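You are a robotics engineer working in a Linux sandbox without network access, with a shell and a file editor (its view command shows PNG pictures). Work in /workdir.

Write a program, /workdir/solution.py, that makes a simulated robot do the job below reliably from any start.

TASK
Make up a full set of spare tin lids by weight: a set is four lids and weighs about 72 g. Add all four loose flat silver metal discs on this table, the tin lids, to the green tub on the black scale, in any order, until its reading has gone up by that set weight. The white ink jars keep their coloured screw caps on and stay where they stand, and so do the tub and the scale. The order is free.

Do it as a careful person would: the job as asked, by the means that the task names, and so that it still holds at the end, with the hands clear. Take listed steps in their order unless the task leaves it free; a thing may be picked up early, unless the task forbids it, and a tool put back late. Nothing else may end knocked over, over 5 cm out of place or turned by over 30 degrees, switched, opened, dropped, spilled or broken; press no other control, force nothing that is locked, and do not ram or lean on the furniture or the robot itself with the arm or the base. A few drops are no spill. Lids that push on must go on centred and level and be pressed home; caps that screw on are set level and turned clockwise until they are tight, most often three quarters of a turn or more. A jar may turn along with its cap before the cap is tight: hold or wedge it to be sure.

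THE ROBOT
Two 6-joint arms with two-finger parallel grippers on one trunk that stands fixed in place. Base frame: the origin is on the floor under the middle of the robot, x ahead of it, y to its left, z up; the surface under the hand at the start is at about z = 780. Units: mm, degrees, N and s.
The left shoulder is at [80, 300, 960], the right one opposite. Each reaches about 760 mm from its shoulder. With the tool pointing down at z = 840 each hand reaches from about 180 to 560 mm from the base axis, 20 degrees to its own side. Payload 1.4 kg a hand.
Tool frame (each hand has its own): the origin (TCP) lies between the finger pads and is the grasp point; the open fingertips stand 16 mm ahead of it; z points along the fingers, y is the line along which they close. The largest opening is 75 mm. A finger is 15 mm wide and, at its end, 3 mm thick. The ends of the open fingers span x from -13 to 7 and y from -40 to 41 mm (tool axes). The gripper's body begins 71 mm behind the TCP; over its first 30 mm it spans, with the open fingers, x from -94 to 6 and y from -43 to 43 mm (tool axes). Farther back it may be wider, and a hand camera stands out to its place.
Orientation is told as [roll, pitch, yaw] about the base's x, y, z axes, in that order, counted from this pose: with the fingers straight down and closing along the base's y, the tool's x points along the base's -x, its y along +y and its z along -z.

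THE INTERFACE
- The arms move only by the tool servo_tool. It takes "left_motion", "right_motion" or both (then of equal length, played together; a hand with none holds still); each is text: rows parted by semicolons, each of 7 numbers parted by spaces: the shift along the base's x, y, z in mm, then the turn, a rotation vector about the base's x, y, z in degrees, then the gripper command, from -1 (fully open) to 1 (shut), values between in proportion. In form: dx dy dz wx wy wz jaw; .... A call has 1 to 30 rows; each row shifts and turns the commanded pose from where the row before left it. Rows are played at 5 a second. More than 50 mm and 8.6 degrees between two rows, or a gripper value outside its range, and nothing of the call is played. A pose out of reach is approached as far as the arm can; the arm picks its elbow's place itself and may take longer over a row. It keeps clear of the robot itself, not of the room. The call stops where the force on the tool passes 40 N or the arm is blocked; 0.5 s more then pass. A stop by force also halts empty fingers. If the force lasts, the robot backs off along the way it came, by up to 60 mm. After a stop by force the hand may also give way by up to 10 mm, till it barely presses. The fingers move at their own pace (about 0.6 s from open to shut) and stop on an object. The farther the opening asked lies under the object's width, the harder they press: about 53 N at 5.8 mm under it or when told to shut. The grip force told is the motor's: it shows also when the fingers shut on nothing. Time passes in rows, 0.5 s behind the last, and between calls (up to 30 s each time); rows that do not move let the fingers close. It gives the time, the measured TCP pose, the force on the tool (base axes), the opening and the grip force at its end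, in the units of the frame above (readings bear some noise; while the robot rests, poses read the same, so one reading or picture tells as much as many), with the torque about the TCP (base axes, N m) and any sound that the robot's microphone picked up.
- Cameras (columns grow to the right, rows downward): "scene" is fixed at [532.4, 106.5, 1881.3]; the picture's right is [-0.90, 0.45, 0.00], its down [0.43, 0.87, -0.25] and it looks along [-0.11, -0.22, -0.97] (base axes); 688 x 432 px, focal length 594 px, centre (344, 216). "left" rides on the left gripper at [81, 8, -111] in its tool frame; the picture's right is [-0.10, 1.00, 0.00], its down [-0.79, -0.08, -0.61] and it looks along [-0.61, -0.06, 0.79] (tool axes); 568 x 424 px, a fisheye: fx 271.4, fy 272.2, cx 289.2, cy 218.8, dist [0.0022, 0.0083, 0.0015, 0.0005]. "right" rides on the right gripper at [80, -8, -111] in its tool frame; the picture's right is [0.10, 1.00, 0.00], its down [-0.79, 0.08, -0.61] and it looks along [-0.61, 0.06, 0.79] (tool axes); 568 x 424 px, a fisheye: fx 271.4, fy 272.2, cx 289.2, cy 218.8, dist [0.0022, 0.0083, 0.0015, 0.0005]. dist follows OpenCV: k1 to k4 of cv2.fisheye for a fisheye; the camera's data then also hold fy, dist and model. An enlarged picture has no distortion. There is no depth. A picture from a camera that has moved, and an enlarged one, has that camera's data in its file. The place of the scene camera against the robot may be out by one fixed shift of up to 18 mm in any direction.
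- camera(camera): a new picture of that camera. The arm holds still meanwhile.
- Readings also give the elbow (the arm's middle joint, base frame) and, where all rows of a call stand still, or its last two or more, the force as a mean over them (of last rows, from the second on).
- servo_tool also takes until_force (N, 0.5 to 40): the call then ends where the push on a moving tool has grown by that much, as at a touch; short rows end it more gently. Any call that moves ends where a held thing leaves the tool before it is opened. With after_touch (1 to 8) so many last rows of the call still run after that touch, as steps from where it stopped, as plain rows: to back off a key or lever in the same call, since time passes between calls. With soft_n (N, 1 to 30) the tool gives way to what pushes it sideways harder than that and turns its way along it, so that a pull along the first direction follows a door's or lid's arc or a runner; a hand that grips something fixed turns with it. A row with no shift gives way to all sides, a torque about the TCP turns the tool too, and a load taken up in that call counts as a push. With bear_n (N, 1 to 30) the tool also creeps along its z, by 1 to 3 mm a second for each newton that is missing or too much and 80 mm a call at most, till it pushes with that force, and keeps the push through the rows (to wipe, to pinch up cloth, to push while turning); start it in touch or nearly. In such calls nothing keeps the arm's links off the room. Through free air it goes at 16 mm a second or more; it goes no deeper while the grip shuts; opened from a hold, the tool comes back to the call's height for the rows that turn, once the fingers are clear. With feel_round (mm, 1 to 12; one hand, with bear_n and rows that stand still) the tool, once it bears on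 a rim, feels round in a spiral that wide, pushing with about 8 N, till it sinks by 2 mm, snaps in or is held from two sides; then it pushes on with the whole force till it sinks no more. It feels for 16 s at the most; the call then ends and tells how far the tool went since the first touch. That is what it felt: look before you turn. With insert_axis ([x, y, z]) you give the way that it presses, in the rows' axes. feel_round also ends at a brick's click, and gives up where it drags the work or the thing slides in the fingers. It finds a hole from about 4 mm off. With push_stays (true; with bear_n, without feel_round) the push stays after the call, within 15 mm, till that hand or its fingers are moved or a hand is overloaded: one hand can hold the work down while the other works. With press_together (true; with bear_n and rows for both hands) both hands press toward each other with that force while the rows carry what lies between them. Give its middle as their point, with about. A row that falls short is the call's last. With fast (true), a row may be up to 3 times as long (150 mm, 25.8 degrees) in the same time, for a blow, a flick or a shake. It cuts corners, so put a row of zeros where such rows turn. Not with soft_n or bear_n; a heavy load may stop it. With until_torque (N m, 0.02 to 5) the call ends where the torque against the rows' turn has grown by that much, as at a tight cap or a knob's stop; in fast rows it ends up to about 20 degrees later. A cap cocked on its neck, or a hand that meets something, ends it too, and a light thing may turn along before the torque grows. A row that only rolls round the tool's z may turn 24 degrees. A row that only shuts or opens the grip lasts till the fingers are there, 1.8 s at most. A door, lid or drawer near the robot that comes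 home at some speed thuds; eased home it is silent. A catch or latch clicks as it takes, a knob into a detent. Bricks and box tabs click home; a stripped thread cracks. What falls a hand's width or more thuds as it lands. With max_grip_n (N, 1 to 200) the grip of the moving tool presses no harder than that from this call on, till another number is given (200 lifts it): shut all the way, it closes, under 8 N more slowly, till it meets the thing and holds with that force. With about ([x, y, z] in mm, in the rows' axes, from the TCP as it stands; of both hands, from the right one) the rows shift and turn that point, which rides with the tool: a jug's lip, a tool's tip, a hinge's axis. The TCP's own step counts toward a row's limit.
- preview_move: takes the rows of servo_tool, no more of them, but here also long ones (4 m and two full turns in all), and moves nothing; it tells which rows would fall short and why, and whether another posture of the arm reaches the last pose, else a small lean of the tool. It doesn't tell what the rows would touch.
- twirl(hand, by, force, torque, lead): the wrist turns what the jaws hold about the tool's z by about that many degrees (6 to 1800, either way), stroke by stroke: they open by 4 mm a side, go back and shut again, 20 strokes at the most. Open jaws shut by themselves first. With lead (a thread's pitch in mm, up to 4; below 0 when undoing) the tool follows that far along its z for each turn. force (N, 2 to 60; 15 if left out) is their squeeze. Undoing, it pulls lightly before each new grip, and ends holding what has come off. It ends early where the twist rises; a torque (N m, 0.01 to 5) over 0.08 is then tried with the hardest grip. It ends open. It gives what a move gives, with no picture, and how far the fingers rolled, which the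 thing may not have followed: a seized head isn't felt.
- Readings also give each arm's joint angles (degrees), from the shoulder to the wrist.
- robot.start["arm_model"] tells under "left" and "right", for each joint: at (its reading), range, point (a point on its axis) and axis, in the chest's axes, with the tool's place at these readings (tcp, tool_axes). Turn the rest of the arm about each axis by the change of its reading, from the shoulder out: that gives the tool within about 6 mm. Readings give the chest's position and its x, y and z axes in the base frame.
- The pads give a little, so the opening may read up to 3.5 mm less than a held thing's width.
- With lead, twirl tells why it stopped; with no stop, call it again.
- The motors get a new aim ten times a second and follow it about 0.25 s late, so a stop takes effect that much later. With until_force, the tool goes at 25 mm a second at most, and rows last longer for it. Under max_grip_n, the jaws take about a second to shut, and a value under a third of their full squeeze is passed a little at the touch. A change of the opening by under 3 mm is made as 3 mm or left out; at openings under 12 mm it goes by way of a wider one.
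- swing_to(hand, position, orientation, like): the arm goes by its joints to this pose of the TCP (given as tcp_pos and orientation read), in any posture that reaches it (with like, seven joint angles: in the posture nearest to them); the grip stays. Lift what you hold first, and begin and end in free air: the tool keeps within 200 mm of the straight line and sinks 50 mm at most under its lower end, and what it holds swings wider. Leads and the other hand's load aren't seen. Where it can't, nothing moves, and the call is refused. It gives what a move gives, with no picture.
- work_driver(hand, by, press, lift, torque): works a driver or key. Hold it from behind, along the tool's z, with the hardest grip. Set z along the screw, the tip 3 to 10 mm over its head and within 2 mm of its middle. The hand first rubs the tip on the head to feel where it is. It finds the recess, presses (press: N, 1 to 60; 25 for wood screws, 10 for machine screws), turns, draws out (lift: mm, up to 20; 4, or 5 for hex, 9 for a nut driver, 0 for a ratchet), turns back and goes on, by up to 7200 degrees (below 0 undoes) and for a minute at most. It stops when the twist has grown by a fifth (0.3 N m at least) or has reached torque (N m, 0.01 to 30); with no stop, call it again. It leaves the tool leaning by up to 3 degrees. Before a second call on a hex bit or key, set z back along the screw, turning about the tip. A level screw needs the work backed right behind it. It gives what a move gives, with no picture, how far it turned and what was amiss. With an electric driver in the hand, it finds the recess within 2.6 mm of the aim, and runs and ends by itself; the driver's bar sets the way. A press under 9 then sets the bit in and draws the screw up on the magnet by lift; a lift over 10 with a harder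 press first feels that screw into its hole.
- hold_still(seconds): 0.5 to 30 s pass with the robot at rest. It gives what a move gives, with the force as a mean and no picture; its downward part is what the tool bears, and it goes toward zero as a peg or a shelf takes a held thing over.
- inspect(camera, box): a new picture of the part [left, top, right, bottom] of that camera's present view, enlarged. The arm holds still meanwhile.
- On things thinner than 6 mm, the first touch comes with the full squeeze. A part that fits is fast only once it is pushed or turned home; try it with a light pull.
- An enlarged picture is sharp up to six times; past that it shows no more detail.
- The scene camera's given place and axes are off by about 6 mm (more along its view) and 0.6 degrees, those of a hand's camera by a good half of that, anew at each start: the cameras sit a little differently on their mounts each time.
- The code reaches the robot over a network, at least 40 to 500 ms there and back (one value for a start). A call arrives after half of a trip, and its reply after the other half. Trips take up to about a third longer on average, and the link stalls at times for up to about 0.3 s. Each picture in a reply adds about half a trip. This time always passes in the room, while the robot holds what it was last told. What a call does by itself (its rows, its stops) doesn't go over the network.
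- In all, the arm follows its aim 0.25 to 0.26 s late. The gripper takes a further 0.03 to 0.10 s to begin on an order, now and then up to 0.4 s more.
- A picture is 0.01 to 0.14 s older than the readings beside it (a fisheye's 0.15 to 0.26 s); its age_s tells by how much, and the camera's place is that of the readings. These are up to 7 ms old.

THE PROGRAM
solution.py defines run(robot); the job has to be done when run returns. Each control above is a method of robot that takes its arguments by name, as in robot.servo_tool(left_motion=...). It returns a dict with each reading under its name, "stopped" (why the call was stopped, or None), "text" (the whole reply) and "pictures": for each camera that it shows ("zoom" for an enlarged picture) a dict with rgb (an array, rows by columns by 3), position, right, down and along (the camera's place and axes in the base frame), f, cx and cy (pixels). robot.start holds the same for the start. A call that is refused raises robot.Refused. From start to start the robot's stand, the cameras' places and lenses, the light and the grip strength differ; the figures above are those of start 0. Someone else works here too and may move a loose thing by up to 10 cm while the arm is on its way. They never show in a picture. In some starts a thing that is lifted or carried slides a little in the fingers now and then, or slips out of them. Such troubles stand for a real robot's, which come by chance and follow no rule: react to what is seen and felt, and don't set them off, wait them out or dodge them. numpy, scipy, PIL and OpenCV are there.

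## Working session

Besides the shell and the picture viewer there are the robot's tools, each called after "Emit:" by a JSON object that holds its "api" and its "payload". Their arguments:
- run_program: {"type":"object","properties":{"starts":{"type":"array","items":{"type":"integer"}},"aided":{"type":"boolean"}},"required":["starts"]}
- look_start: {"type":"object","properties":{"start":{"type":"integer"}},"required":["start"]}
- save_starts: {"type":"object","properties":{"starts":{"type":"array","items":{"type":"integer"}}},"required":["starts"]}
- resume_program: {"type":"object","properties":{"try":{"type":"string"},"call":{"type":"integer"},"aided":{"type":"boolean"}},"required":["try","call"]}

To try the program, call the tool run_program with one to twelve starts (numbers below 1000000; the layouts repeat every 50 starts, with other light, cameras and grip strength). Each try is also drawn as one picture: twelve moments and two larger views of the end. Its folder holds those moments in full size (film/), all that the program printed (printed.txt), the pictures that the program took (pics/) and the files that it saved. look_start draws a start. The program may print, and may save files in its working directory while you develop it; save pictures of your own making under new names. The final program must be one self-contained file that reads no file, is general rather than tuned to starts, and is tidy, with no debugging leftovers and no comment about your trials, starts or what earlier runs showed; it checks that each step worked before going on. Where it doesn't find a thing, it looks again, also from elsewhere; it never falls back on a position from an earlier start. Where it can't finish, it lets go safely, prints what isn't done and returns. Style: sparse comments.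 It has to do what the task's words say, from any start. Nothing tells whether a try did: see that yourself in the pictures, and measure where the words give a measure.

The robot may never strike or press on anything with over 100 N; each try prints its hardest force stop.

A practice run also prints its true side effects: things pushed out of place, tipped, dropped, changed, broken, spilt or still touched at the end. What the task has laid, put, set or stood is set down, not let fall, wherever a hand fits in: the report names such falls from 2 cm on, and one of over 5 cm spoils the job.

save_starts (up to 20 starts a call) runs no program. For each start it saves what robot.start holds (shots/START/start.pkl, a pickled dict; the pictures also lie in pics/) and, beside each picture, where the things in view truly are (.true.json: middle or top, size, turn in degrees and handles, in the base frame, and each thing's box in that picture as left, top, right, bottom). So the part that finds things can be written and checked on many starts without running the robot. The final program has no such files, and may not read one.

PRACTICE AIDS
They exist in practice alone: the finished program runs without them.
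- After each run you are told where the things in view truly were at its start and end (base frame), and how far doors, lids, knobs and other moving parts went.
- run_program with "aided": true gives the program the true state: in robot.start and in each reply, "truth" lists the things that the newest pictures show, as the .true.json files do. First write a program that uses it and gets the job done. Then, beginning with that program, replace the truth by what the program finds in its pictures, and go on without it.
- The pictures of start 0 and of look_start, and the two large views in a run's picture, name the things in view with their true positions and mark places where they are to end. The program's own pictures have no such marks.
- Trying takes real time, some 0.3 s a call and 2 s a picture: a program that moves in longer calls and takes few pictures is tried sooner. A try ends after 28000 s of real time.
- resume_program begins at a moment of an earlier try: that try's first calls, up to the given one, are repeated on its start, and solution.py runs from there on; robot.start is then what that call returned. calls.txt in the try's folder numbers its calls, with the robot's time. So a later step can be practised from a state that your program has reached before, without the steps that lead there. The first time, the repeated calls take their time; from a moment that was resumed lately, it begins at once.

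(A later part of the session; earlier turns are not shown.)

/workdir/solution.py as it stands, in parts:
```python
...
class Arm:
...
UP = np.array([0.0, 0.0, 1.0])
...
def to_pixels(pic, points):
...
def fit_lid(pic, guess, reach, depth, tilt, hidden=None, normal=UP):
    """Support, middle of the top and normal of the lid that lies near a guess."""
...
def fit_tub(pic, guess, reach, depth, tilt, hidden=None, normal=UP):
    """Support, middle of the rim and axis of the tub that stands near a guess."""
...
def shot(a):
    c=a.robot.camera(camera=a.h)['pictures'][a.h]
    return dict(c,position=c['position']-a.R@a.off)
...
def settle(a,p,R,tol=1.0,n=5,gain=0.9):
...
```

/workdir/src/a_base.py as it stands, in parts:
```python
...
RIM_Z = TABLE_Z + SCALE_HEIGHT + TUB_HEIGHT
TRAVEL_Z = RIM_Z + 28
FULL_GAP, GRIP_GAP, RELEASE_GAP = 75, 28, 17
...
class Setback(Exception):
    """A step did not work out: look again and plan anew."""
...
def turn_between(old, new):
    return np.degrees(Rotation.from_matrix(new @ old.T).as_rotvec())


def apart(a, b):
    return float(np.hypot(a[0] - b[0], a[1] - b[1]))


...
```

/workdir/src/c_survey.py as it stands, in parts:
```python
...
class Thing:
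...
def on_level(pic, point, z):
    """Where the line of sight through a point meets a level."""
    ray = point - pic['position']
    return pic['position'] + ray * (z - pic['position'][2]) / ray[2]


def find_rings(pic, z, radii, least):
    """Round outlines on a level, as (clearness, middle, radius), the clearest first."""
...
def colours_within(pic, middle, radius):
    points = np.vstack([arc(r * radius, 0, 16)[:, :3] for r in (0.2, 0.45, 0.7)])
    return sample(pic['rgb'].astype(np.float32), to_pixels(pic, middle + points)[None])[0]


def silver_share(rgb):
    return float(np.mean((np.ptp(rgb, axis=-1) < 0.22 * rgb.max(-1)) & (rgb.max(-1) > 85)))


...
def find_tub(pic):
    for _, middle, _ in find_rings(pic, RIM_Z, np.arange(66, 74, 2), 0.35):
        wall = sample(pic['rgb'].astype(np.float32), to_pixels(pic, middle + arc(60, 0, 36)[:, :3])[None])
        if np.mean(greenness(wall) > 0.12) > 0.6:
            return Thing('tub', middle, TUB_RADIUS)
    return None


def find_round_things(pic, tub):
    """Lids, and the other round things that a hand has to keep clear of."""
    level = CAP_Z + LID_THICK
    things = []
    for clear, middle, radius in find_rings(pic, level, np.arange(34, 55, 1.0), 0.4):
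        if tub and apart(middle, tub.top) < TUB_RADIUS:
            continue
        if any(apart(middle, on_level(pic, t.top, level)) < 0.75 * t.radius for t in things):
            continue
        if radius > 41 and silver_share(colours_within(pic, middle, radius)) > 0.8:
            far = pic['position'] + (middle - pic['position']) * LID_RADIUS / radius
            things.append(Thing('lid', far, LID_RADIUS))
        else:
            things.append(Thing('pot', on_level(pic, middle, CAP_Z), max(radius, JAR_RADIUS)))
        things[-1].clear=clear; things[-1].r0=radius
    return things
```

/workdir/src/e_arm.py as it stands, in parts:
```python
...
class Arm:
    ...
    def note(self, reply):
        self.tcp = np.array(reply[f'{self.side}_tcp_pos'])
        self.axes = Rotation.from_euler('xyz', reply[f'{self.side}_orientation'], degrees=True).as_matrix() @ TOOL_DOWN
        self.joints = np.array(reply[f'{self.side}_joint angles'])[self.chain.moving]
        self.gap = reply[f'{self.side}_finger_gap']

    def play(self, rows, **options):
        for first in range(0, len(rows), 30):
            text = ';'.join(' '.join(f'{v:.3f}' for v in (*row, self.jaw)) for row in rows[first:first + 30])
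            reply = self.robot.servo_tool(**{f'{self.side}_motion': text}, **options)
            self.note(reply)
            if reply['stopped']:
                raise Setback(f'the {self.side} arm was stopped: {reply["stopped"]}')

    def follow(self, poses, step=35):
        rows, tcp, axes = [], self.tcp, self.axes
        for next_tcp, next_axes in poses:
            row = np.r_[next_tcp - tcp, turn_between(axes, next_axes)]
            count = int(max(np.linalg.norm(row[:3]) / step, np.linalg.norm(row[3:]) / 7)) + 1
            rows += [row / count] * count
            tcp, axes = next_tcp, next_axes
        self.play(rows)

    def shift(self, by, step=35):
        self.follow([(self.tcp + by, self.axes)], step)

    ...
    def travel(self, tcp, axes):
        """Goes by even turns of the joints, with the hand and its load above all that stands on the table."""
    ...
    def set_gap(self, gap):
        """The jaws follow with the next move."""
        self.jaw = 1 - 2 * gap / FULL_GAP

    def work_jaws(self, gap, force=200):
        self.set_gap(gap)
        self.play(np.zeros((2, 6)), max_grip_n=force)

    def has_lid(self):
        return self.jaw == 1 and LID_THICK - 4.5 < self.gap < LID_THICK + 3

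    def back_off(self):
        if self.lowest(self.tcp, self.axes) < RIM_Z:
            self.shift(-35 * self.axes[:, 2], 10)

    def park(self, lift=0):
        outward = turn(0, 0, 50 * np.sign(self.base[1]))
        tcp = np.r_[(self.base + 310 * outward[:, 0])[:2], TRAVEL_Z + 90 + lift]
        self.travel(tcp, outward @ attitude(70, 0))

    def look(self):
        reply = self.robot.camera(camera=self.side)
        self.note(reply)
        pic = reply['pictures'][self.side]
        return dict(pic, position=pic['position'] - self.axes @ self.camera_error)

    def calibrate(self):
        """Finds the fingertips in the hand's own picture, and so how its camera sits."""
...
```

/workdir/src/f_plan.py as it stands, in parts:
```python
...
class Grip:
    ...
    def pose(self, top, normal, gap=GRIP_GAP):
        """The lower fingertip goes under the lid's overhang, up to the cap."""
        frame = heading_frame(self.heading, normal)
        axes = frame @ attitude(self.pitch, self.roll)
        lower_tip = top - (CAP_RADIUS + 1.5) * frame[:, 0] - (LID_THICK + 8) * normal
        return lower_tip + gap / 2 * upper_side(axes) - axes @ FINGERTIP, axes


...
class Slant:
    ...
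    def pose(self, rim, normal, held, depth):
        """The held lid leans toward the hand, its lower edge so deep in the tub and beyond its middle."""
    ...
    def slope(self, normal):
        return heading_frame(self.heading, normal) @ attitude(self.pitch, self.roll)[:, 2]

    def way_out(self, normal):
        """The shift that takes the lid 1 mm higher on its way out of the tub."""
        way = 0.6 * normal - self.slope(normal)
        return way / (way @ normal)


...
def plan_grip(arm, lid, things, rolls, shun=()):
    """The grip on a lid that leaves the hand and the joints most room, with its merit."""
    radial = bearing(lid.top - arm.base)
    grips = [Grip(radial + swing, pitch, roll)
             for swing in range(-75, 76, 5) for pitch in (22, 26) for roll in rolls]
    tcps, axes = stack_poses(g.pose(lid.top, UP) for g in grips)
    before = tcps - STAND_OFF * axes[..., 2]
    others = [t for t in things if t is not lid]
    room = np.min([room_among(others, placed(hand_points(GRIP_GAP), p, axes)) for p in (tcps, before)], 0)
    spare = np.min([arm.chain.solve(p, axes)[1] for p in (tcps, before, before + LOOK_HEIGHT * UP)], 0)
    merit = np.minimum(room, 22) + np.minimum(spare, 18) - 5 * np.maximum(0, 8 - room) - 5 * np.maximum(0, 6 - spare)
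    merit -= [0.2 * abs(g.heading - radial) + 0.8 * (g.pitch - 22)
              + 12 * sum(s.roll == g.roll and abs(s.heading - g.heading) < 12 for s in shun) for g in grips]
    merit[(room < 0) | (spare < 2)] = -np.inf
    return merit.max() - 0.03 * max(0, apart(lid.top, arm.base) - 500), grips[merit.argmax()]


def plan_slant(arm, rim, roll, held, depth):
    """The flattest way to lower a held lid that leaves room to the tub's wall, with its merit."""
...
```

```bash
cd /workdir && sed -i 's/np.minimum(room, 22)/np.minimum(room, 17)/; s/np.minimum(spare, 18)/np.minimum(spare, 16)/' src/f_plan.py && python3 - <<'EOF'
p='/workdir/src/c_survey.py'; s=open(p).read()
old=s[s.index("def find_round_things"):]
new='''def find_round_things(pic, tub):
    """Lids, and the other round things that a hand has to keep clear of."""
    level = CAP_Z + LID_THICK
    things = []
    for _, middle, radius in find_rings(pic, level, np.arange(34, 55, 1.0), 0.52):
        if tub and apart(middle, tub.top) < TUB_RADIUS:
            continue
        if any(apart(middle, on_level(pic, t.top, level)) < 0.75 * t.radius for t in things):
            continue
        if radius > 48 and silver_share(colours_within(pic, middle, radius)) > 0.8:
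            things.append(Thing('lid', middle, LID_RADIUS))
        else:
            things.append(Thing('pot', on_level(pic, middle, CAP_Z), max(radius, JAR_RADIUS)))
    return things
'''
open(p,'w').write(s.replace(old,new))
EOF
cat > src/g_job.py <<'EOF'


# ---------------------------------------------------------------- the job

def zoom_on(robot, camera, pic, point, half):
    u, v = to_pixels(pic, point)
    span = half * pic['f'] / np.linalg.norm(point - pic['position'])
    height, width = pic['rgb'].shape[:2]
    box = np.clip([u - span, v - span, u + span, v + span], 0, [width, height] * 2)
    return robot.inspect(camera=camera, box=[int(b) for b in box])['pictures']['zoom']


class Job:
    def __init__(self, robot):
        self.robot = robot
        self.arms = [Arm(robot, 'right'), Arm(robot, 'left')]
        self.tub = None
        self.things = []
        self.count = 0

    def survey(self):
        pic = self.robot.camera(camera='scene')['pictures']['scene']
        self.tub = find_tub(pic) or self.tub
        if self.tub is None:
            raise Setback('the tub is not in sight')
        self.things = [self.tub] + find_round_things(pic, self.tub)
        zoom_on(self.robot, 'scene', pic, self.tub.top + [-104, 0, -109], 55)

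    def depth(self):
        return TUB_DEPTH - LID_THICK * self.count

    def choose(self):
        plans = []
        for arm in self.arms:
            reach, _ = plan_slant(arm, self.tub.top, 90, USUAL_HOLD, self.depth())
            for lid in self.things:
                if lid.kind == 'lid':
                    merit, grip = plan_grip(arm, lid, self.things, (90, -90))
                    plans.append((merit + reach, arm, lid, grip))
        plans = [p for p in plans if np.isfinite(p[0])]
        if not plans:
            raise Setback('no lid is in sight and reach')
        return max(plans, key=lambda p: p[0])[1:]

    def sight_lid(self, arm, top, normal, reach, depth, tilt):
        support, top, normal = fit_lid(arm.look(), top, reach, depth, tilt, normal=normal)
        if support < 0.38:
            raise Setback('the lid is not where it was')
        return top, normal

    def pick(self, arm, lid, grip):
        tcp, axes = grip.pose(lid.top, UP)
        arm.set_gap(GRIP_GAP)
        arm.travel(tcp - STAND_OFF * axes[:, 2] + LOOK_HEIGHT * UP, axes)
        top, normal = self.sight_lid(arm, lid.top, UP, 45, 35, 7)
        tcp, axes = grip.pose(top, normal, arm.gap)
        arm.follow([(tcp - (STAND_OFF + 6) * axes[:, 2] + rise * UP, axes) for rise in (50, 6)], 20)
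        top, normal = self.sight_lid(arm, top, normal, 14, 14, 3)
        tcp, axes = grip.pose(top, normal, arm.gap)
        arm.settle(tcp - 18 * axes[:, 2], axes, 2)
        top, normal = self.sight_lid(arm, top, normal, 6, 6, 3)
        arm.settle(*grip.pose(top, normal, arm.gap), 1.2, 8)
        arm.work_jaws(0, 20)
        if not arm.has_lid():
            raise Setback('the fingers missed the lid')
        arm.held = USUAL_HOLD
        arm.shift(40 * UP, 8)
        arm.work_jaws(0, 60)
        arm.shift(60 * UP)
        arm.look()
        if not arm.has_lid():
            raise Setback('the lid slipped out')

    def sight_tub(self, arm, rim, normal, reach, depth, tilt):
        support, rim, normal = fit_tub(arm.look(), rim, reach, depth, tilt, normal=normal)
        if support < 0.45:
            raise Setback('the tub is not where it was')
        return rim, normal

    def put(self, arm, roll):
        depth = self.depth()
        _, slant = plan_slant(arm, self.tub.top, roll, arm.held, depth)
        tcp, axes = slant.pose(self.tub.top, UP, arm.held, depth)
        arm.travel(tcp + (depth + TRAVEL_Z - RIM_Z) * slant.way_out(UP), axes)
        rim, normal = self.sight_tub(arm, self.tub.top, UP, 45, 35, 7)
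        tcp, axes = slant.pose(rim, normal, arm.held, depth)
        out = slant.way_out(normal)
        arm.follow([(tcp + (depth + 10) * out, axes)])
        arm.settle(tcp + 45 * out, axes, 3, 20)
        rim, normal = self.sight_tub(arm, rim, normal, 10, 10, 3)
        if not arm.has_lid():
            raise Setback('the lid slipped out')
        tcp, axes = slant.pose(rim, normal, arm.held, depth)
        arm.settle(tcp + 12 * out, axes, 2, 10, 1)
        arm.settle(tcp + 1 * out, axes, 2, 6, 1)
        arm.work_jaws(RELEASE_GAP)
        arm.held = None
        self.count += 1
        arm.shift(-25 * slant.slope(normal), 5)
        arm.shift((depth - 10) * out, 20)
        arm.look()

    def clear(self, arm):
        arm.held = None
        if arm.jaw == 1:
            arm.work_jaws(RELEASE_GAP)
        arm.back_off()
        arm.park()

    def do(self):
        for arm in self.arms:
            arm.calibrate()
        for _ in range(7):
            arm = None
            try:
                self.survey()
                if self.count == SET_LIDS:
                    return
                arm, lid, grip = self.choose()
                self.pick(arm, lid, grip)
                self.put(arm, grip.roll)
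            except Setback as setback:
                print(setback)
            if arm:
                self.clear(arm)


def run(robot):
    Job(robot).do()
EOF
cat > src/z_dev.py <<'EOF'


# ======== DEV ONLY
import builtins, functools, time as _time
np.set_printoptions(precision=1, suppress=True, linewidth=220)
_LOG = open('log.txt', 'w')
_N = [0]
def log(*a): builtins.print(*a, file=_LOG, flush=True)
def print(*a):
    builtins.print(*a); log('PRINT', *a)
def _fmt(x):
    if isinstance(x, (float, np.floating)): return f'{x:.2f}'
    if isinstance(x, np.ndarray):
        if x.shape == (3,) and abs(np.linalg.norm(x) - 1) < 1e-6: return 'n' + str(np.degrees(x[:2]))
        return str(x) if x.size < 8 else '.'
    if isinstance(x, (tuple, list)): return '(' + ', '.join(map(_fmt, x)) + ')'
    if isinstance(x, Arm): return x.side
    if isinstance(x, dict): return 'pic'
    if hasattr(x, '__dataclass_fields__'): return type(x).__name__ + _fmt([getattr(x, k) for k in x.__dataclass_fields__])
    return str(x)
def _trace(name):
    f = globals().get(name)
    if f is None: return
    def g(*a, **k):
        r = f(*a, **k); log('   ', name, '->', _fmt(r)); return r
    globals()[name] = g
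for _n in ('fit_lid', 'fit_tub', 'fit_fingers', 'find_tub', 'find_round_things', 'plan_slant', 'fit_held', 'read_display'): _trace(_n)
def _method(cls, name):
    f = getattr(cls, name, None)
    if f is None: return
    def g(self, *a, **k):
        log('>>', name, _fmt(a)); r = f(self, *a, **k)
        if r is not None: log('<<', name, _fmt(r))
        return r
    setattr(cls, name, g)
for _n in ('pick', 'put', 'survey', 'clear', 'weigh', 'rescue'): _method(Job, _n)
_settle = Arm.settle
def _s(self, tcp, axes, *a, **k):
    try: _settle(self, tcp, axes, *a, **k)
    finally: log('    settled', self.tcp - tcp, turn_between(axes, self.axes))
Arm.settle = _s
class Spy:
    def __init__(s, robot): s._r = robot; s.start = robot.start; s.Refused = robot.Refused; s.last = {}; s.npic = 0
    def __getattr__(s, name):
        f = getattr(s._r, name)
        def g(**k):
            r = f(**k); _N[0] += 1
            side = 'left' if 'left_motion' in k or k.get('camera') == 'left' else 'right'
            if name == 'servo_tool':
                log(f'  [{_N[0]}] t{r["time"]:.1f}', side, np.array(r[side + '_tcp_pos']), 'gap', r[side + '_finger_gap'], 'F', np.array(r[side + '_contact_force']), 'q', np.array(r[side + '_joint angles']).round()[[0,1,3,4,5,6]], r['stopped'] or '', *[(x, r[x]) for x in r if x not in s.start and x != 'truth'])
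            else:
                s.npic += 1
                log(f'  [{_N[0]}] t{r.get("time", 0):.1f}', name, k, 'pic', s.npic, *[(x, r[x]) for x in r if x not in s.start and x != 'truth'])
                if side + '_tcp_pos' in r:
                    log('      POSE', s.npic, side, r[side + '_tcp_pos'], r[side + '_orientation'], r[side + '_finger_gap'])
            for t in r.get('truth', []):
                if t['name'] in ('tin lid', 'green tub') or 'jar' in t['name']:
                    key = (t['name'], tuple(t['centre']), t['tilt'])
                    if key not in s.last: s.last[key] = 1; log('        T', *key)
            return r
        return g
_run = run
def run(robot):
    try: _run(Spy(robot))
    except BaseException:
        import traceback; log(traceback.format_exc()); raise
EOF
cat > build.sh <<'EOF'
#!/bin/bash
cd /workdir
if [ "$1" = final ]; then cat src/[a-y]_*.py > solution.py; else cat src/[a-z]_*.py $1 > solution.py; fi
python3 -m py_compile solution.py && wc -l solution.py
EOF
chmod +x build.sh && ./build.sh
```

```text
832 solution.py
```

Emit:
{"api": "run_program", "payload": {"starts": [0], "aided": true}}

```text
start 0: the program crashed; ended at 5 s after 3 calls; force stops 0; side effects: none; picture: runs/012_start0/film.png
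truly, at the start (base frame, mm): tin lid middle [490.0, 100.0, 892.0], turned -90.0 degrees; green tub middle [618.0, -100.0, 853.0], turned -90.0 degrees; tin lid middle [490.0, -300.0, 892.0], turned -90.0 degrees; tin lid middle [640.0, 50.0, 892.0], turned -90.0 degrees; tin lid middle [640.0, -300.0, 892.0], turned -90.0 degrees; lid middle [490.0, -300.0, 878.0], turned -90.0 degrees; blue ink jar middle [490.0, -300.0, 831.0], turned -90.0 degrees; ink scale tare button middle [514.0, -155.0, 799.0], slid to -0.0 (shut 0.0, open 2.0); lid middle [490.0, 100.0, 878.0], turned -90.0 degrees; red ink jar middle [490.0, 100.0, 831.0], turned -90.0 degrees; lid middle [640.0, -300.0, 878.0], turned -90.0 degrees; green ink jar middle [640.0, -300.0, 831.0], turned -90.0 degrees; red ink pot middle [665.0, 285.0, 828.0], turned -10.0 degrees; ink scale middle [600.0, -100.0, 789.0], turned -90.0 degrees; black rag middle [684.0, 400.0, 789.0], its own corners [[615.0, 348.0, 780.0], [750.0, 342.0, 780.0], [756.0, 466.0, 780.0], [602.0, 464.0, 784.0]], 74% lying open; lid middle [640.0, 50.0, 878.0], turned -90.0 degrees
truly, at the end (base frame, mm): tin lid middle [490.0, 100.0, 892.0], turned -90.0 degrees; green tub middle [618.0, -100.0, 853.0], turned -90.0 degrees; tin lid middle [490.0, -300.0, 892.0], turned -90.0 degrees; tin lid middle [640.0, 50.0, 892.0], turned -90.0 degrees; tin lid middle [640.0, -300.0, 892.0], turned -90.0 degrees; lid middle [490.0, 100.0, 878.0], turned -90.0 degrees; red ink jar middle [490.0, 100.0, 831.0], turned -90.0 degrees; red ink pot middle [665.0, 285.0, 828.0], turned -10.0 degrees; black rag middle [684.0, 400.0, 789.0], its own corners [[615.0, 348.0, 780.0], [750.0, 342.0, 780.0], [756.0, 466.0, 780.0], [602.0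, 464.0, 784.0]], 74% lying open; lid middle [640.0, 50.0, 878.0], turned -90.0 degrees; lid middle [490.0, -300.0, 878.0], turned -90.0 degrees; yellow ink jar middle [640.0, 50.0, 831.0], turned -90.0 degrees; blue ink jar middle [490.0, -300.0, 831.0], turned -90.0 degrees
truly, parts that move: ink scale tare button slides from 0 (shut) to 2 (open) mm: -0 at the start, -0 to -0 on the way, -0 at the end
Traceback (most recent call last):
  File "solution.py", line 830, in run
    try: _run(Spy(robot))
         ~~~~^^^^^^^^^^^^
  File "solution.py", line 766, in run
    Job(robot).do()
    ~~~~~~~~~~~~~^^
  File "solution.py", line 749, in do
    arm.calibrate()
    ~~~~~~~~~~~~~^^
  File "solution.py", line 530, in calibrate
    fits.append(fit_fingers(self.look(), self.tcp, self.axes, self.gap))
                            ~~~~~~~~~^^
  File "solution.py", line 521, in look
    self.note(reply)
    ~~~~~~~~~^^^^^^^
  File "solution.py", line 444, in note
    self.tcp = np.array(reply[f'{self.side}_tcp_pos'])
                        ~~~~~^^^^^^^^^^^^^^^^^^^^^^^^
KeyError: 'right_tcp_pos'
```

```bash
cd /workdir && python3 - <<'EOF'
p='/workdir/src/e_arm.py'; s=open(p).read()
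s=s.replace("""        reply = self.robot.camera(camera=self.side)
        self.note(reply)
        pic = reply['pictures'][self.side]
""","""        pic = self.robot.camera(camera=self.side)['pictures'][self.side]
""")
s=s.replace("        self.play(rows)\n","        self.play(rows + [np.zeros(6)])\n")
open(p,'w').write(s)
p='/workdir/src/z_dev.py'; s=open(p).read()
s=s.replace("""                if side + '_tcp_pos' in r:
                    log('      POSE', s.npic, side, r[side + '_tcp_pos'], r[side + '_orientation'], r[side + '_finger_gap'])
""","")
open(p,'w').write(s)
EOF
./build.sh
```

```text
828 solution.py
```

Emit:
{"api": "run_program", "payload": {"starts": [0], "aided": true}}

```text
start 0: the program ran to its end; ended at 202 s after 136 calls; force stops 0; side effects: none; picture: runs/013_start0/film.png
truly, at the start (base frame, mm): tin lid middle [490.0, 100.0, 892.0], turned -90.0 degrees; green tub middle [618.0, -100.0, 853.0], turned -90.0 degrees; tin lid middle [490.0, -300.0, 892.0], turned -90.0 degrees; tin lid middle [640.0, 50.0, 892.0], turned -90.0 degrees; tin lid middle [640.0, -300.0, 892.0], turned -90.0 degrees; lid middle [490.0, -300.0, 878.0], turned -90.0 degrees; blue ink jar middle [490.0, -300.0, 831.0], turned -90.0 degrees; ink scale tare button middle [514.0, -155.0, 799.0], slid to -0.0 (shut 0.0, open 2.0); lid middle [490.0, 100.0, 878.0], turned -90.0 degrees; red ink jar middle [490.0, 100.0, 831.0], turned -90.0 degrees; lid middle [640.0, -300.0, 878.0], turned -90.0 degrees; green ink jar middle [640.0, -300.0, 831.0], turned -90.0 degrees; red ink pot middle [665.0, 285.0, 828.0], turned -10.0 degrees; ink scale middle [600.0, -100.0, 789.0], turned -90.0 degrees; black rag middle [684.0, 400.0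, 789.0], its own corners [[615.0, 348.0, 780.0], [750.0, 342.0, 780.0], [756.0, 466.0, 780.0], [602.0, 464.0, 784.0]], 74% lying open; lid middle [640.0, 50.0, 878.0], turned -90.0 degrees
truly, at the end (base frame, mm): tin lid middle [617.0, -103.0, 807.0], turned -126.0 degrees; green tub middle [615.0, -99.0, 853.0], turned -90.0 degrees; tin lid middle [613.0, -95.0, 818.0], turned -100.0 degrees; tin lid middle [619.0, -97.0, 840.0], turned -79.0 degrees; tin lid middle [622.0, -96.0, 829.0], turned -109.0 degrees; lid middle [490.0, -300.0, 878.0], turned -90.0 degrees; blue ink jar middle [490.0, -300.0, 831.0], turned -90.0 degrees
truly, parts that move: ink scale tare button slides from 0 (shut) to 2 (open) mm: -0 at the start, -0 to -0 on the way, -0 at the end
```

```bash
cd /workdir && cut -c1-260 runs/013_start0/log.txt | head -120; ls runs/013_start0/pics | grep png | tr '\n' ' '
```

```text
  [1] t1.5 right [ 397.  -299.6  954.4] gap 74.9 F [ 0.1 -0.8 -2. ] q [ 0. 25. 80. 76. 90. -0.]  ("right joints allow a turn about the tool's z of", [120.0, -120.0])
        T tin lid (490.0, 100.0, 892.0) 0
        T green tub (618.0, -100.0, 853.0) 0
        T tin lid (490.0, -300.0, 892.0) 0
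        T tin lid (640.0, 50.0, 892.0) 0
        T tin lid (640.0, -300.0, 892.0) 0
        T blue ink jar (490.0, -300.0, 831.0) 0
        T red ink jar (490.0, 100.0, 831.0) 0
        T green ink jar (640.0, -300.0, 831.0) 0
  [2] t4.8 right [ 262.6 -538.2 1032.5] gap 74.9 F [ 3.1 -1.7  3.6] q [-50.   1.  92.  67.  90.   0.]  ("right joints allow a turn about the tool's z of", [120.0, -120.0])
        T yellow ink jar (640.0, 50.0, 831.0) 0
  [3] t0.0 camera {'camera': 'right'} pic 1 ('taken', '')
    fit_fingers -> (0.65, [ 1.5  2.3 -5.5])
  [4] t6.6 left [395.1 299.4 953.7] gap 74.9 F [-0.8  0.1 -1.8] q [ 0. 25. 80. 76. 90. -0.]  ("left joints allow a turn about the tool's z of", [120.0, -120.0])
  [5] t9.9 left [ 262.2  538.1 1031.3] gap 74.9 F [4.2 4.3 4.4] q [-50.   0.  93.  66.  90.   0.]  ("left joints allow a turn about the tool's z of", [120.0, -120.0])
  [6] t0.0 camera {'camera': 'left'} pic 2 ('taken', '')
    fit_fingers -> (0.65, [ 3.5 -2.3 -4.3])
>> survey ()
  [7] t0.0 camera {'camera': 'scene'} pic 3 ('taken', '')
    find_tub -> Thing(tub, [ 600. -102.  908.], 69)
    find_round_things -> (Thing(lid, [472.  94. 897.], 50), Thing(lid, [620.  46. 897.], 50), Thing(lid, [ 474. -302.  897.], 50), Thing(lid, [ 622. -300.  897.], 50), Thing(pot, [849.5 -76.  886. ], 44))
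  [8] t0.0 inspect {'camera': 'scene', 'box': [281, 224, 340, 283]} pic 4 ('7.32 times; it has an f, cx and cy of its own', '')
    plan_slant -> (33.94, Slant(20.14, 61, 90, 10, 30))
    plan_slant -> (-inf, Slant(-48.68, 46, 90, 0, 30))
>> pick (right, Thing(lid, [472.  94. 897.], 50), Grip(43.73, 22, 90))
  [9] t17.2 right [418.1  42.6 997.8] gap 28.5 F [ 0.7 -0.2  0.8] q [ 37.   9. 127. -24.  84.  87.]  ("right joints allow a turn about the tool's z of", [30.0, -210.0])
  [10] t0.0 camera {'camera': 'right'} pic 5 ('taken', '')
    fit_lid -> (0.63, [483.5 106.2 918.9], n[-5.1  0.3])
  [11] t19.6 right [427.   50.1 932.7] gap 28.5 F [-1.1  0.1  3.1] q [ 37.  22. 132. -45.  84.  85.]  ("right joints allow a turn about the tool's z of", [30.0, -200.0])
  [12] t0.0 camera {'camera': 'right'} pic 6 ('taken', '')
    fit_lid -> (0.70, [478.2 106.8 915.4], n[-5.2  0.4])
  [13] t21.3 right [428.7  59.3 913.3] gap 28.5 F [-2.7 -2.8  1.9] q [ 38.  26. 130. -47.  86.  85.]  ("right joints allow a turn about the tool's z of", [30.0, -200.0])
  [14] t22.6 right [432.1  61.8 918.2] gap 28.5 F [-1.9 -1.8  0.7] q [ 38.  26. 129. -46.  86.  85.]  ("right joints allow a turn about the tool's z of", [30.0, -200.0])
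    settled [ 0.3  0.5 -0.3] [-0.2  0.5  0. ]
  [15] t0.0 camera {'camera': 'right'} pic 7 ('taken', '')
    fit_lid -> (0.70, [477.9 107.8 915. ], n[-5.3  0.3])
  [16] t24.5 right [443.6  73.6 912.9] gap 28.5 F [-2.9 -2.9  1.2] q [ 38.  30. 125. -46.  86.  85.]  ("right joints allow a turn about the tool's z of", [30.0, -200.0])
    settled [-0.5 -0.2  0.6] [-0.2  0.2 -0.1]
  [17] t27.0 right [445.9  75.8 920.9] gap 11.8 F [-2.7 -2.9  0.9] q [ 38.  30. 125. -48.  86.  85.]  ('left_mean force', [2.07, 1.8, 1.73]) ('right_mean force', [-1.63, -2.08, 1.3]) ("right joints allow a turn about the tool's z of", [30.0, -200.0])
        T tin lid (494.0, 104.0, 896.0) 8
  [18] t29.1 right [443.1  73.3 941.4] gap 10.3 F [ 0.2  0.5 -3. ] q [ 38.  24. 123. -38.  86.  85.]  ("right joints allow a turn about the tool's z of", [30.0, -200.0])
        T tin lid (489.0, 100.0, 906.0) 21
  [19] t30.2 right [443.   73.6 941.4] gap 10.3 F [ 1.1  0.  -1.8] q [ 38.  24. 123. -38.  86.  84.]  ('left_mean force', [1.71, 1.91, 1.33]) ('right_mean force', [0.63, -0.27, -2.08]) ("right joints allow a turn about the tool's z of", [30.0, -200.0])
  [20] t31.5 right [ 443.8   73.8 1002. ] gap 10.3 F [ 0.1 -1.6 -1.6] q [ 38.  16. 118. -25.  86.  84.]  ("right joints allow a turn about the tool's z of", [30.0, -200.0])
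        T tin lid (490.0, 101.0, 966.0) 21
  [21] t0.0 camera {'camera': 'right'} pic 8 ('taken', '')
>> put (right, 90)
    plan_slant -> (33.94, Slant(20.14, 61, 90, 10, 30))
  [22] t36.7 right [ 538.5 -110.5 1042.7] gap 10.3 F [-5.  -1.1 -4.1] q [ 20.  28.  61.  60. 100.  89.]  ("right joints allow a turn about the tool's z of", [20.0, -70.0])
        T tin lid (568.0, -114.0, 985.0) 61
  [23] t0.0 camera {'camera': 'right'} pic 9 ('taken', '')
    fit_tub -> (0.75, [620.9 -95.2 924.2], n[-3.6  2.3])
  [24] t38.4 right [ 559.9 -107.3 1023.1] gap 10.3 F [-10.6  -5.7  -5.4] q [ 20.  33.  58.  58. 103.  89.]  ("right joints allow a turn about the tool's z of", [20.0, -60.0])
        T tin lid (591.0, -118.0, 966.0) 61
  [25] t40.1 right [589.  -94.5 963.1] gap 9.9 F [ 0.6 -0.5  1.7] q [ 21.  38.  65.  44. 103.  89.]  ("right joints allow a turn about the tool's z of", [20.0, -210.0])
        T tin lid (622.0, -105.0, 906.0) 59
  [26] t41.2 right [585.9 -95.8 949.5] gap 9.9 F [2.1 1.  1.5] q [ 21.  38.  68.  42. 103.  89.]  ("right joints allow a turn about the tool's z of", [20.0, -210.0])
        T tin lid (618.0, -107.0, 891.0) 60
  [27] t42.3 right [586.  -96.2 951.9] gap 9.9 F [-5.2 -2.2 -3.3] q [ 21.  38.  67.  43. 103.  89.]  ("right joints allow a turn about the tool's z of", [20.0, -210.0])
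        T tin lid (618.0, -107.0, 894.0) 60
  [28] t43.5 right [587.5 -95.8 957.2] gap 9.9 F [-5.1 -1.9 -1.1] q [ 21.  38.  66.  44. 103.  89.]  ("right joints allow a turn about the tool's z of", [20.0, -210.0])
        T tin lid (620.0, -106.0, 899.0) 60
    settled [0.7 0.6 1.7] [ 0.3 -0.3 -0.4]
  [29] t0.0 camera {'camera': 'right'} pic 10 ('taken', '')
    fit_tub -> (0.78, [616.  -90.6 920.2], n[-3.7  2.2])
  [30] t45.5 right [595.2 -90.6 926.3] gap 9.9 F [-1.4 -1.5  1.5] q [ 21.  41.  69.  38. 103.  89.]  ("right joints allow a turn about the tool's z of", [20.0, -210.0])
        T tin lid (628.0, -102.0, 869.0) 59
  [31] t46.7 right [594.5 -89.4 918.8] gap 9.9 F [-1.2 -0.6  1.1] q [ 21.  41.  70.  37. 103.  89.]  ("right joints allow a turn about the tool's z of", [20.0, -210.0])
        T tin lid (627.0, -101.0, 861.0) 60
    settled [ 0.4 -0.  -0.2] [ 0.1 -0.4  0.1]
  [32] t48.1 right [597.2 -88.8 907.3] gap 9.9 F [-11.5  -3.3  -1.3] q [ 21.  42.  70.  35. 103.  89.]  ("right joints allow a turn about the tool's z of", [20.0, -210.0])
        T tin lid (630.0, -99.0, 850.0) 60
    settled [-1.  -0.3 -0.9] [ 0.1 -0.2  0.1]
  [33] t49.4 right [597.  -88.3 907. ] gap 17.1 F [-5.  -2.2 -0.1] q [ 21.  42.  70.  35. 103.  89.]  ('left_mean force', [1.69, 1.38, 1.15]) ('right_mean force', [-4.75, -2.18, -0.51]) ("right joints allow a turn about the tool's z of", [20.0, -210.0])
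        T tin lid (628.0, -100.0, 848.0) 59
  [34] t51.3 right [587.6 -91.4 918.3] gap 17.1 F [ 6.1  1.4 -0.1] q [ 21.  40.  72.  37. 103.  89.]  ("right joints allow a turn about the tool's z of", [20.0, -210.0])
        T tin lid (620.0, -104.0, 807.0) 0
  [35] t53.5 right [ 549.9  -99.  1007.9] gap 17.1 F [ 3.   0.7 -0.9] q [ 22.  31.  65.  53. 104.  89.]  ("right joints allow a turn about the tool's z of", [20.0, -210.0])
  [36] t0.0 camera {'camera': 'right'} pic 11 ('taken', '')
>> clear (right)
  [37] t58.7 right [ 260.  -538.3 1035.9] gap 17.1 F [-1.3  0.6 -2.3] q [-50.   1.  91.  68.  89.  -0.]  ("right joints allow a turn about the tool's z of", [120.0, -120.0])
>> survey ()
  [38] t0.0 camera {'camera': 'scene'} pic 12 ('taken', '')
    find_tub -> Thing(tub, [ 600. -102.  908.], 69)
    find_round_things -> (Thing(lid, [620.  46. 897.], 50), Thing(pot, [473.3  93.9 886. ], 44), Thing(lid, [ 474. -302.  897.], 50), Thing(lid, [ 622. -300.  897.], 50), Thing(pot, [849.5 -76.  886. ], 44))
  [39] t0.0 inspect {'camera': 'scene', 'box': [281, 224, 340, 283]} pic 13 ('7.32 times; it has an f, cx and cy of its own', '')
    plan_slant -> (38.36, Slant(20.14, 58, 90, 10, 34))
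    plan_slant -> (18.81, Slant(-36.68, 52, 90, 10, 38))
>> pick (right, Thing(lid, [ 474. -302.  897.], 50), Grip(14.72, 22, 90))
  [40] t65.1 right [ 402.5 -323.8  991.8] gap 28.1 F [ 2.4 -2.9  0.2] q [-27. -17. 150. -14.  52.  71.]  ("right joints allow a turn about the tool's z of", [40.0, -200.0])
  [41] t0.0 camera {'camera': 'right'} pic 14 ('taken', '')
    fit_lid -> (0.56, [ 483.2 -304.4  908. ], n[-3.1  4.9])
  [42] t67.5 right [ 405.9 -321.7  927.9] gap 28.1 F [-0.5 -0.3  1.6] q [-26.  -1. 160. -44.  53.  70.]  ("right joints allow a turn about the tool's z of", [40.0, -190.0])
  [43] t0.0 camera {'camera': 'right'} pic 15 ('taken', '')
    fit_lid -> (0.69, [ 480.2 -299.7  905. ], n[-3.1  4.8])
  [44] t69.3 right [ 413.3 -314.9  905.8] gap 28.1 F [-4.2  0.6  2. ] q [-24.   6. 160. -51.  56.  70.]  ("right joints allow a turn about the tool's z of", [40.0, -190.0])
  [45] t70.4 right [ 417.5 -317.4  908.8] gap 28.1 F [-1.2  0.2 -2.1] q [-24.   6. 159. -50.  56.  70.]  ("right joints allow a turn about the tool's z of", [40.0, -190.0])
    settled [ 0.  -0.7 -1.1] [0.  0.3 0.5]
  [46] t0.0 camera {'camera': 'right'} pic 16 ('taken', '')
    fit_lid -> (0.66, [ 479.7 -297.7  904.9], n[-3.2  4.8])
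  [47] t72.3 right [ 432.5 -310.5  904.5] gap 28.1 F [-3.   0.3  2.1] q [-21.  10. 157. -52.  59.  71.]  ("right joints allow a turn about the tool's z of", [40.0, -190.0])
  [48] t73.5 right [ 433.4 -310.6  903.3] gap 28.1 F [-3.6  0.5  2.1] q [-21.  10. 156. -52.  59.  71.]  ("right joints allow a turn about the tool's z of", [40.0, -190.0])
    settled [-0.1  0.4 -0.1] [-0.2  0.4  0.1]
  [49] t75.8 right [ 437.2 -311.1  908.3] gap 13.3 F [-0.9 -2.3 -1.9] q [-20.  10. 156. -54.  59.  72.]  ('left_mean force', [1.22, 0.82, 0.57]) ('right_mean force', [-1.66, -0.26, 0.42]) ("right joints allow a turn about the tool's z of", [40.0, -190.0])
        T tin lid (493.0, -300.0, 895.0) 5
        T blue ink jar (490.0, -300.0, 832.0) 0
  [50] t77.9 right [ 434.1 -311.   939.2] gap 10.3 F [-0.8 -0.8 -4.6] q [-20.  -1. 154. -39.  60.  72.]  ("right joints allow a turn about the tool's z of", [40.0, -190.0])
        T tin lid (488.0, -300.0, 913.0) 21
  [51] t79.0 right [ 434.2 -311.   939.2] gap 10.3 F [-1.1 -1.1 -2.9] q [-20.  -1. 154. -39.  60.  72.]  ('left_mean force', [0.98, 1.26, 0.61]) ('right_mean force', [-0.97, -0.15, -2.46]) ("right joints allow a turn about the tool's z of", [40.0, -190.0])
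  [52] t80.3 right [ 434.6 -311.2  998. ] gap 10.3 F [ 0.4 -0.2 -3. ] q [-20. -12. 146. -20.  60.  72.]  ("right joints allow a turn about the tool's z of", [40.0, -190.0])
        T tin lid (489.0, -300.0, 971.0) 21
  [53] t0.0 camera {'camera': 'right'} pic 17 ('taken', '')
>> put (right, 90)
    plan_slant -> (38.36, Slant(20.14, 58, 90, 10, 34))
  [54] t85.3 right [ 538.3 -117.3 1036.1] gap 10.3 F [-4.9 -2.7 -3.2] q [19. 25. 69. 53. 99. 88.]  ("right joints allow a turn about the tool's z of", [20.0, -210.0])
        T tin lid (569.0, -122.0, 981.0) 59
  [55] t0.0 camera {'camera': 'right'} pic 18 ('taken', '')
    fit_tub -> (0.69, [621.  -93.3 924.8], n[-1.5  2.6])
  [56] t86.8 right [ 563.5  -99.3 1026.5] gap 10.3 F [-5.9 -3.  -3.5] q [ 21.  33.  58.  56. 103.  89.]  ("right joints allow a turn about the tool's z of", [20.0, -60.0])
        T tin lid (595.0, -108.0, 970.0) 60
000_left.png 000_right.png 000_scene.png 003_right.png 007_left.png 008_scene.png 009_zoom.png 012_right.png 014_right.png 018_right.png 025_right.png 028_right.png 035_right.png 044_right.png 047_scene.png 048_zoom.png 051_right.png 053_right.png 057_right.png 065_right.png 068_right.png 072_right.png 081_right.png 084_scene.png 085_zoom.png 088_right.png 090_right.png 095_right.png 103_right.png 105_right.png 109_right.png 116_right.png 118_scene.png 119_zoom.png 121_left.png 124_left.png 128_left.png 139_left.png 142_left.png 149_left.png 158_left.png 161_scene.png 162_zoom.png 
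```

View /workdir/runs/013_start0/film.png

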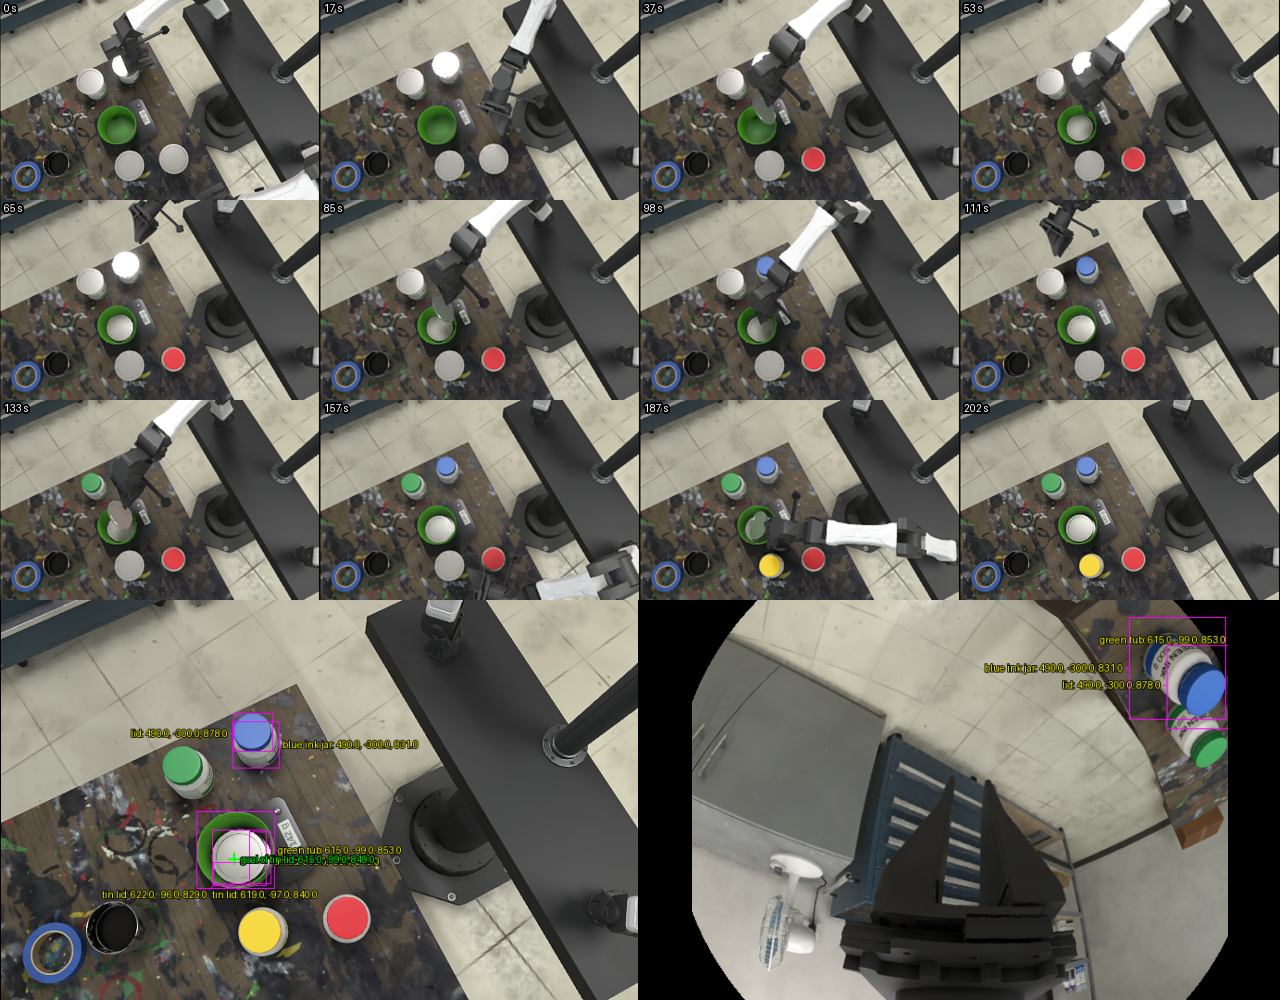

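```bash
cd /workdir && sed -i 's/TRAVEL_Z = RIM_Z + 28/TRAVEL_Z = RIM_Z + 35/' src/a_base.py && python3 - <<'EOF'
p='/workdir/src/z_dev.py'; s=open(p).read()
s=s.replace("""*[(x, r[x]) for x in r if x not in s.start and x != 'truth'])
            else:""","""*[(x, r[x]) for x in r if x not in s.start and x != 'truth' and 'allow' not in x and 'mean' not in x])
            else:""")
s=s.replace("""log(f'  [{_N[0]}] t{r.get("time", 0):.1f}', name, k, 'pic', s.npic, *[(x, r[x]) for x in r if x not in s.start and x != 'truth'])""",
"""log(f'  [{_N[0]}]', name, k.get('camera', k), 'pic', s.npic)""")
s=s.replace("    try: _run(Spy(robot))\n","    t0 = _time.process_time()\n    try: _run(Spy(robot)); log('cpu', _time.process_time() - t0)\n")
open(p,'w').write(s)
EOF
./build.sh
```

```text
829 solution.py
```

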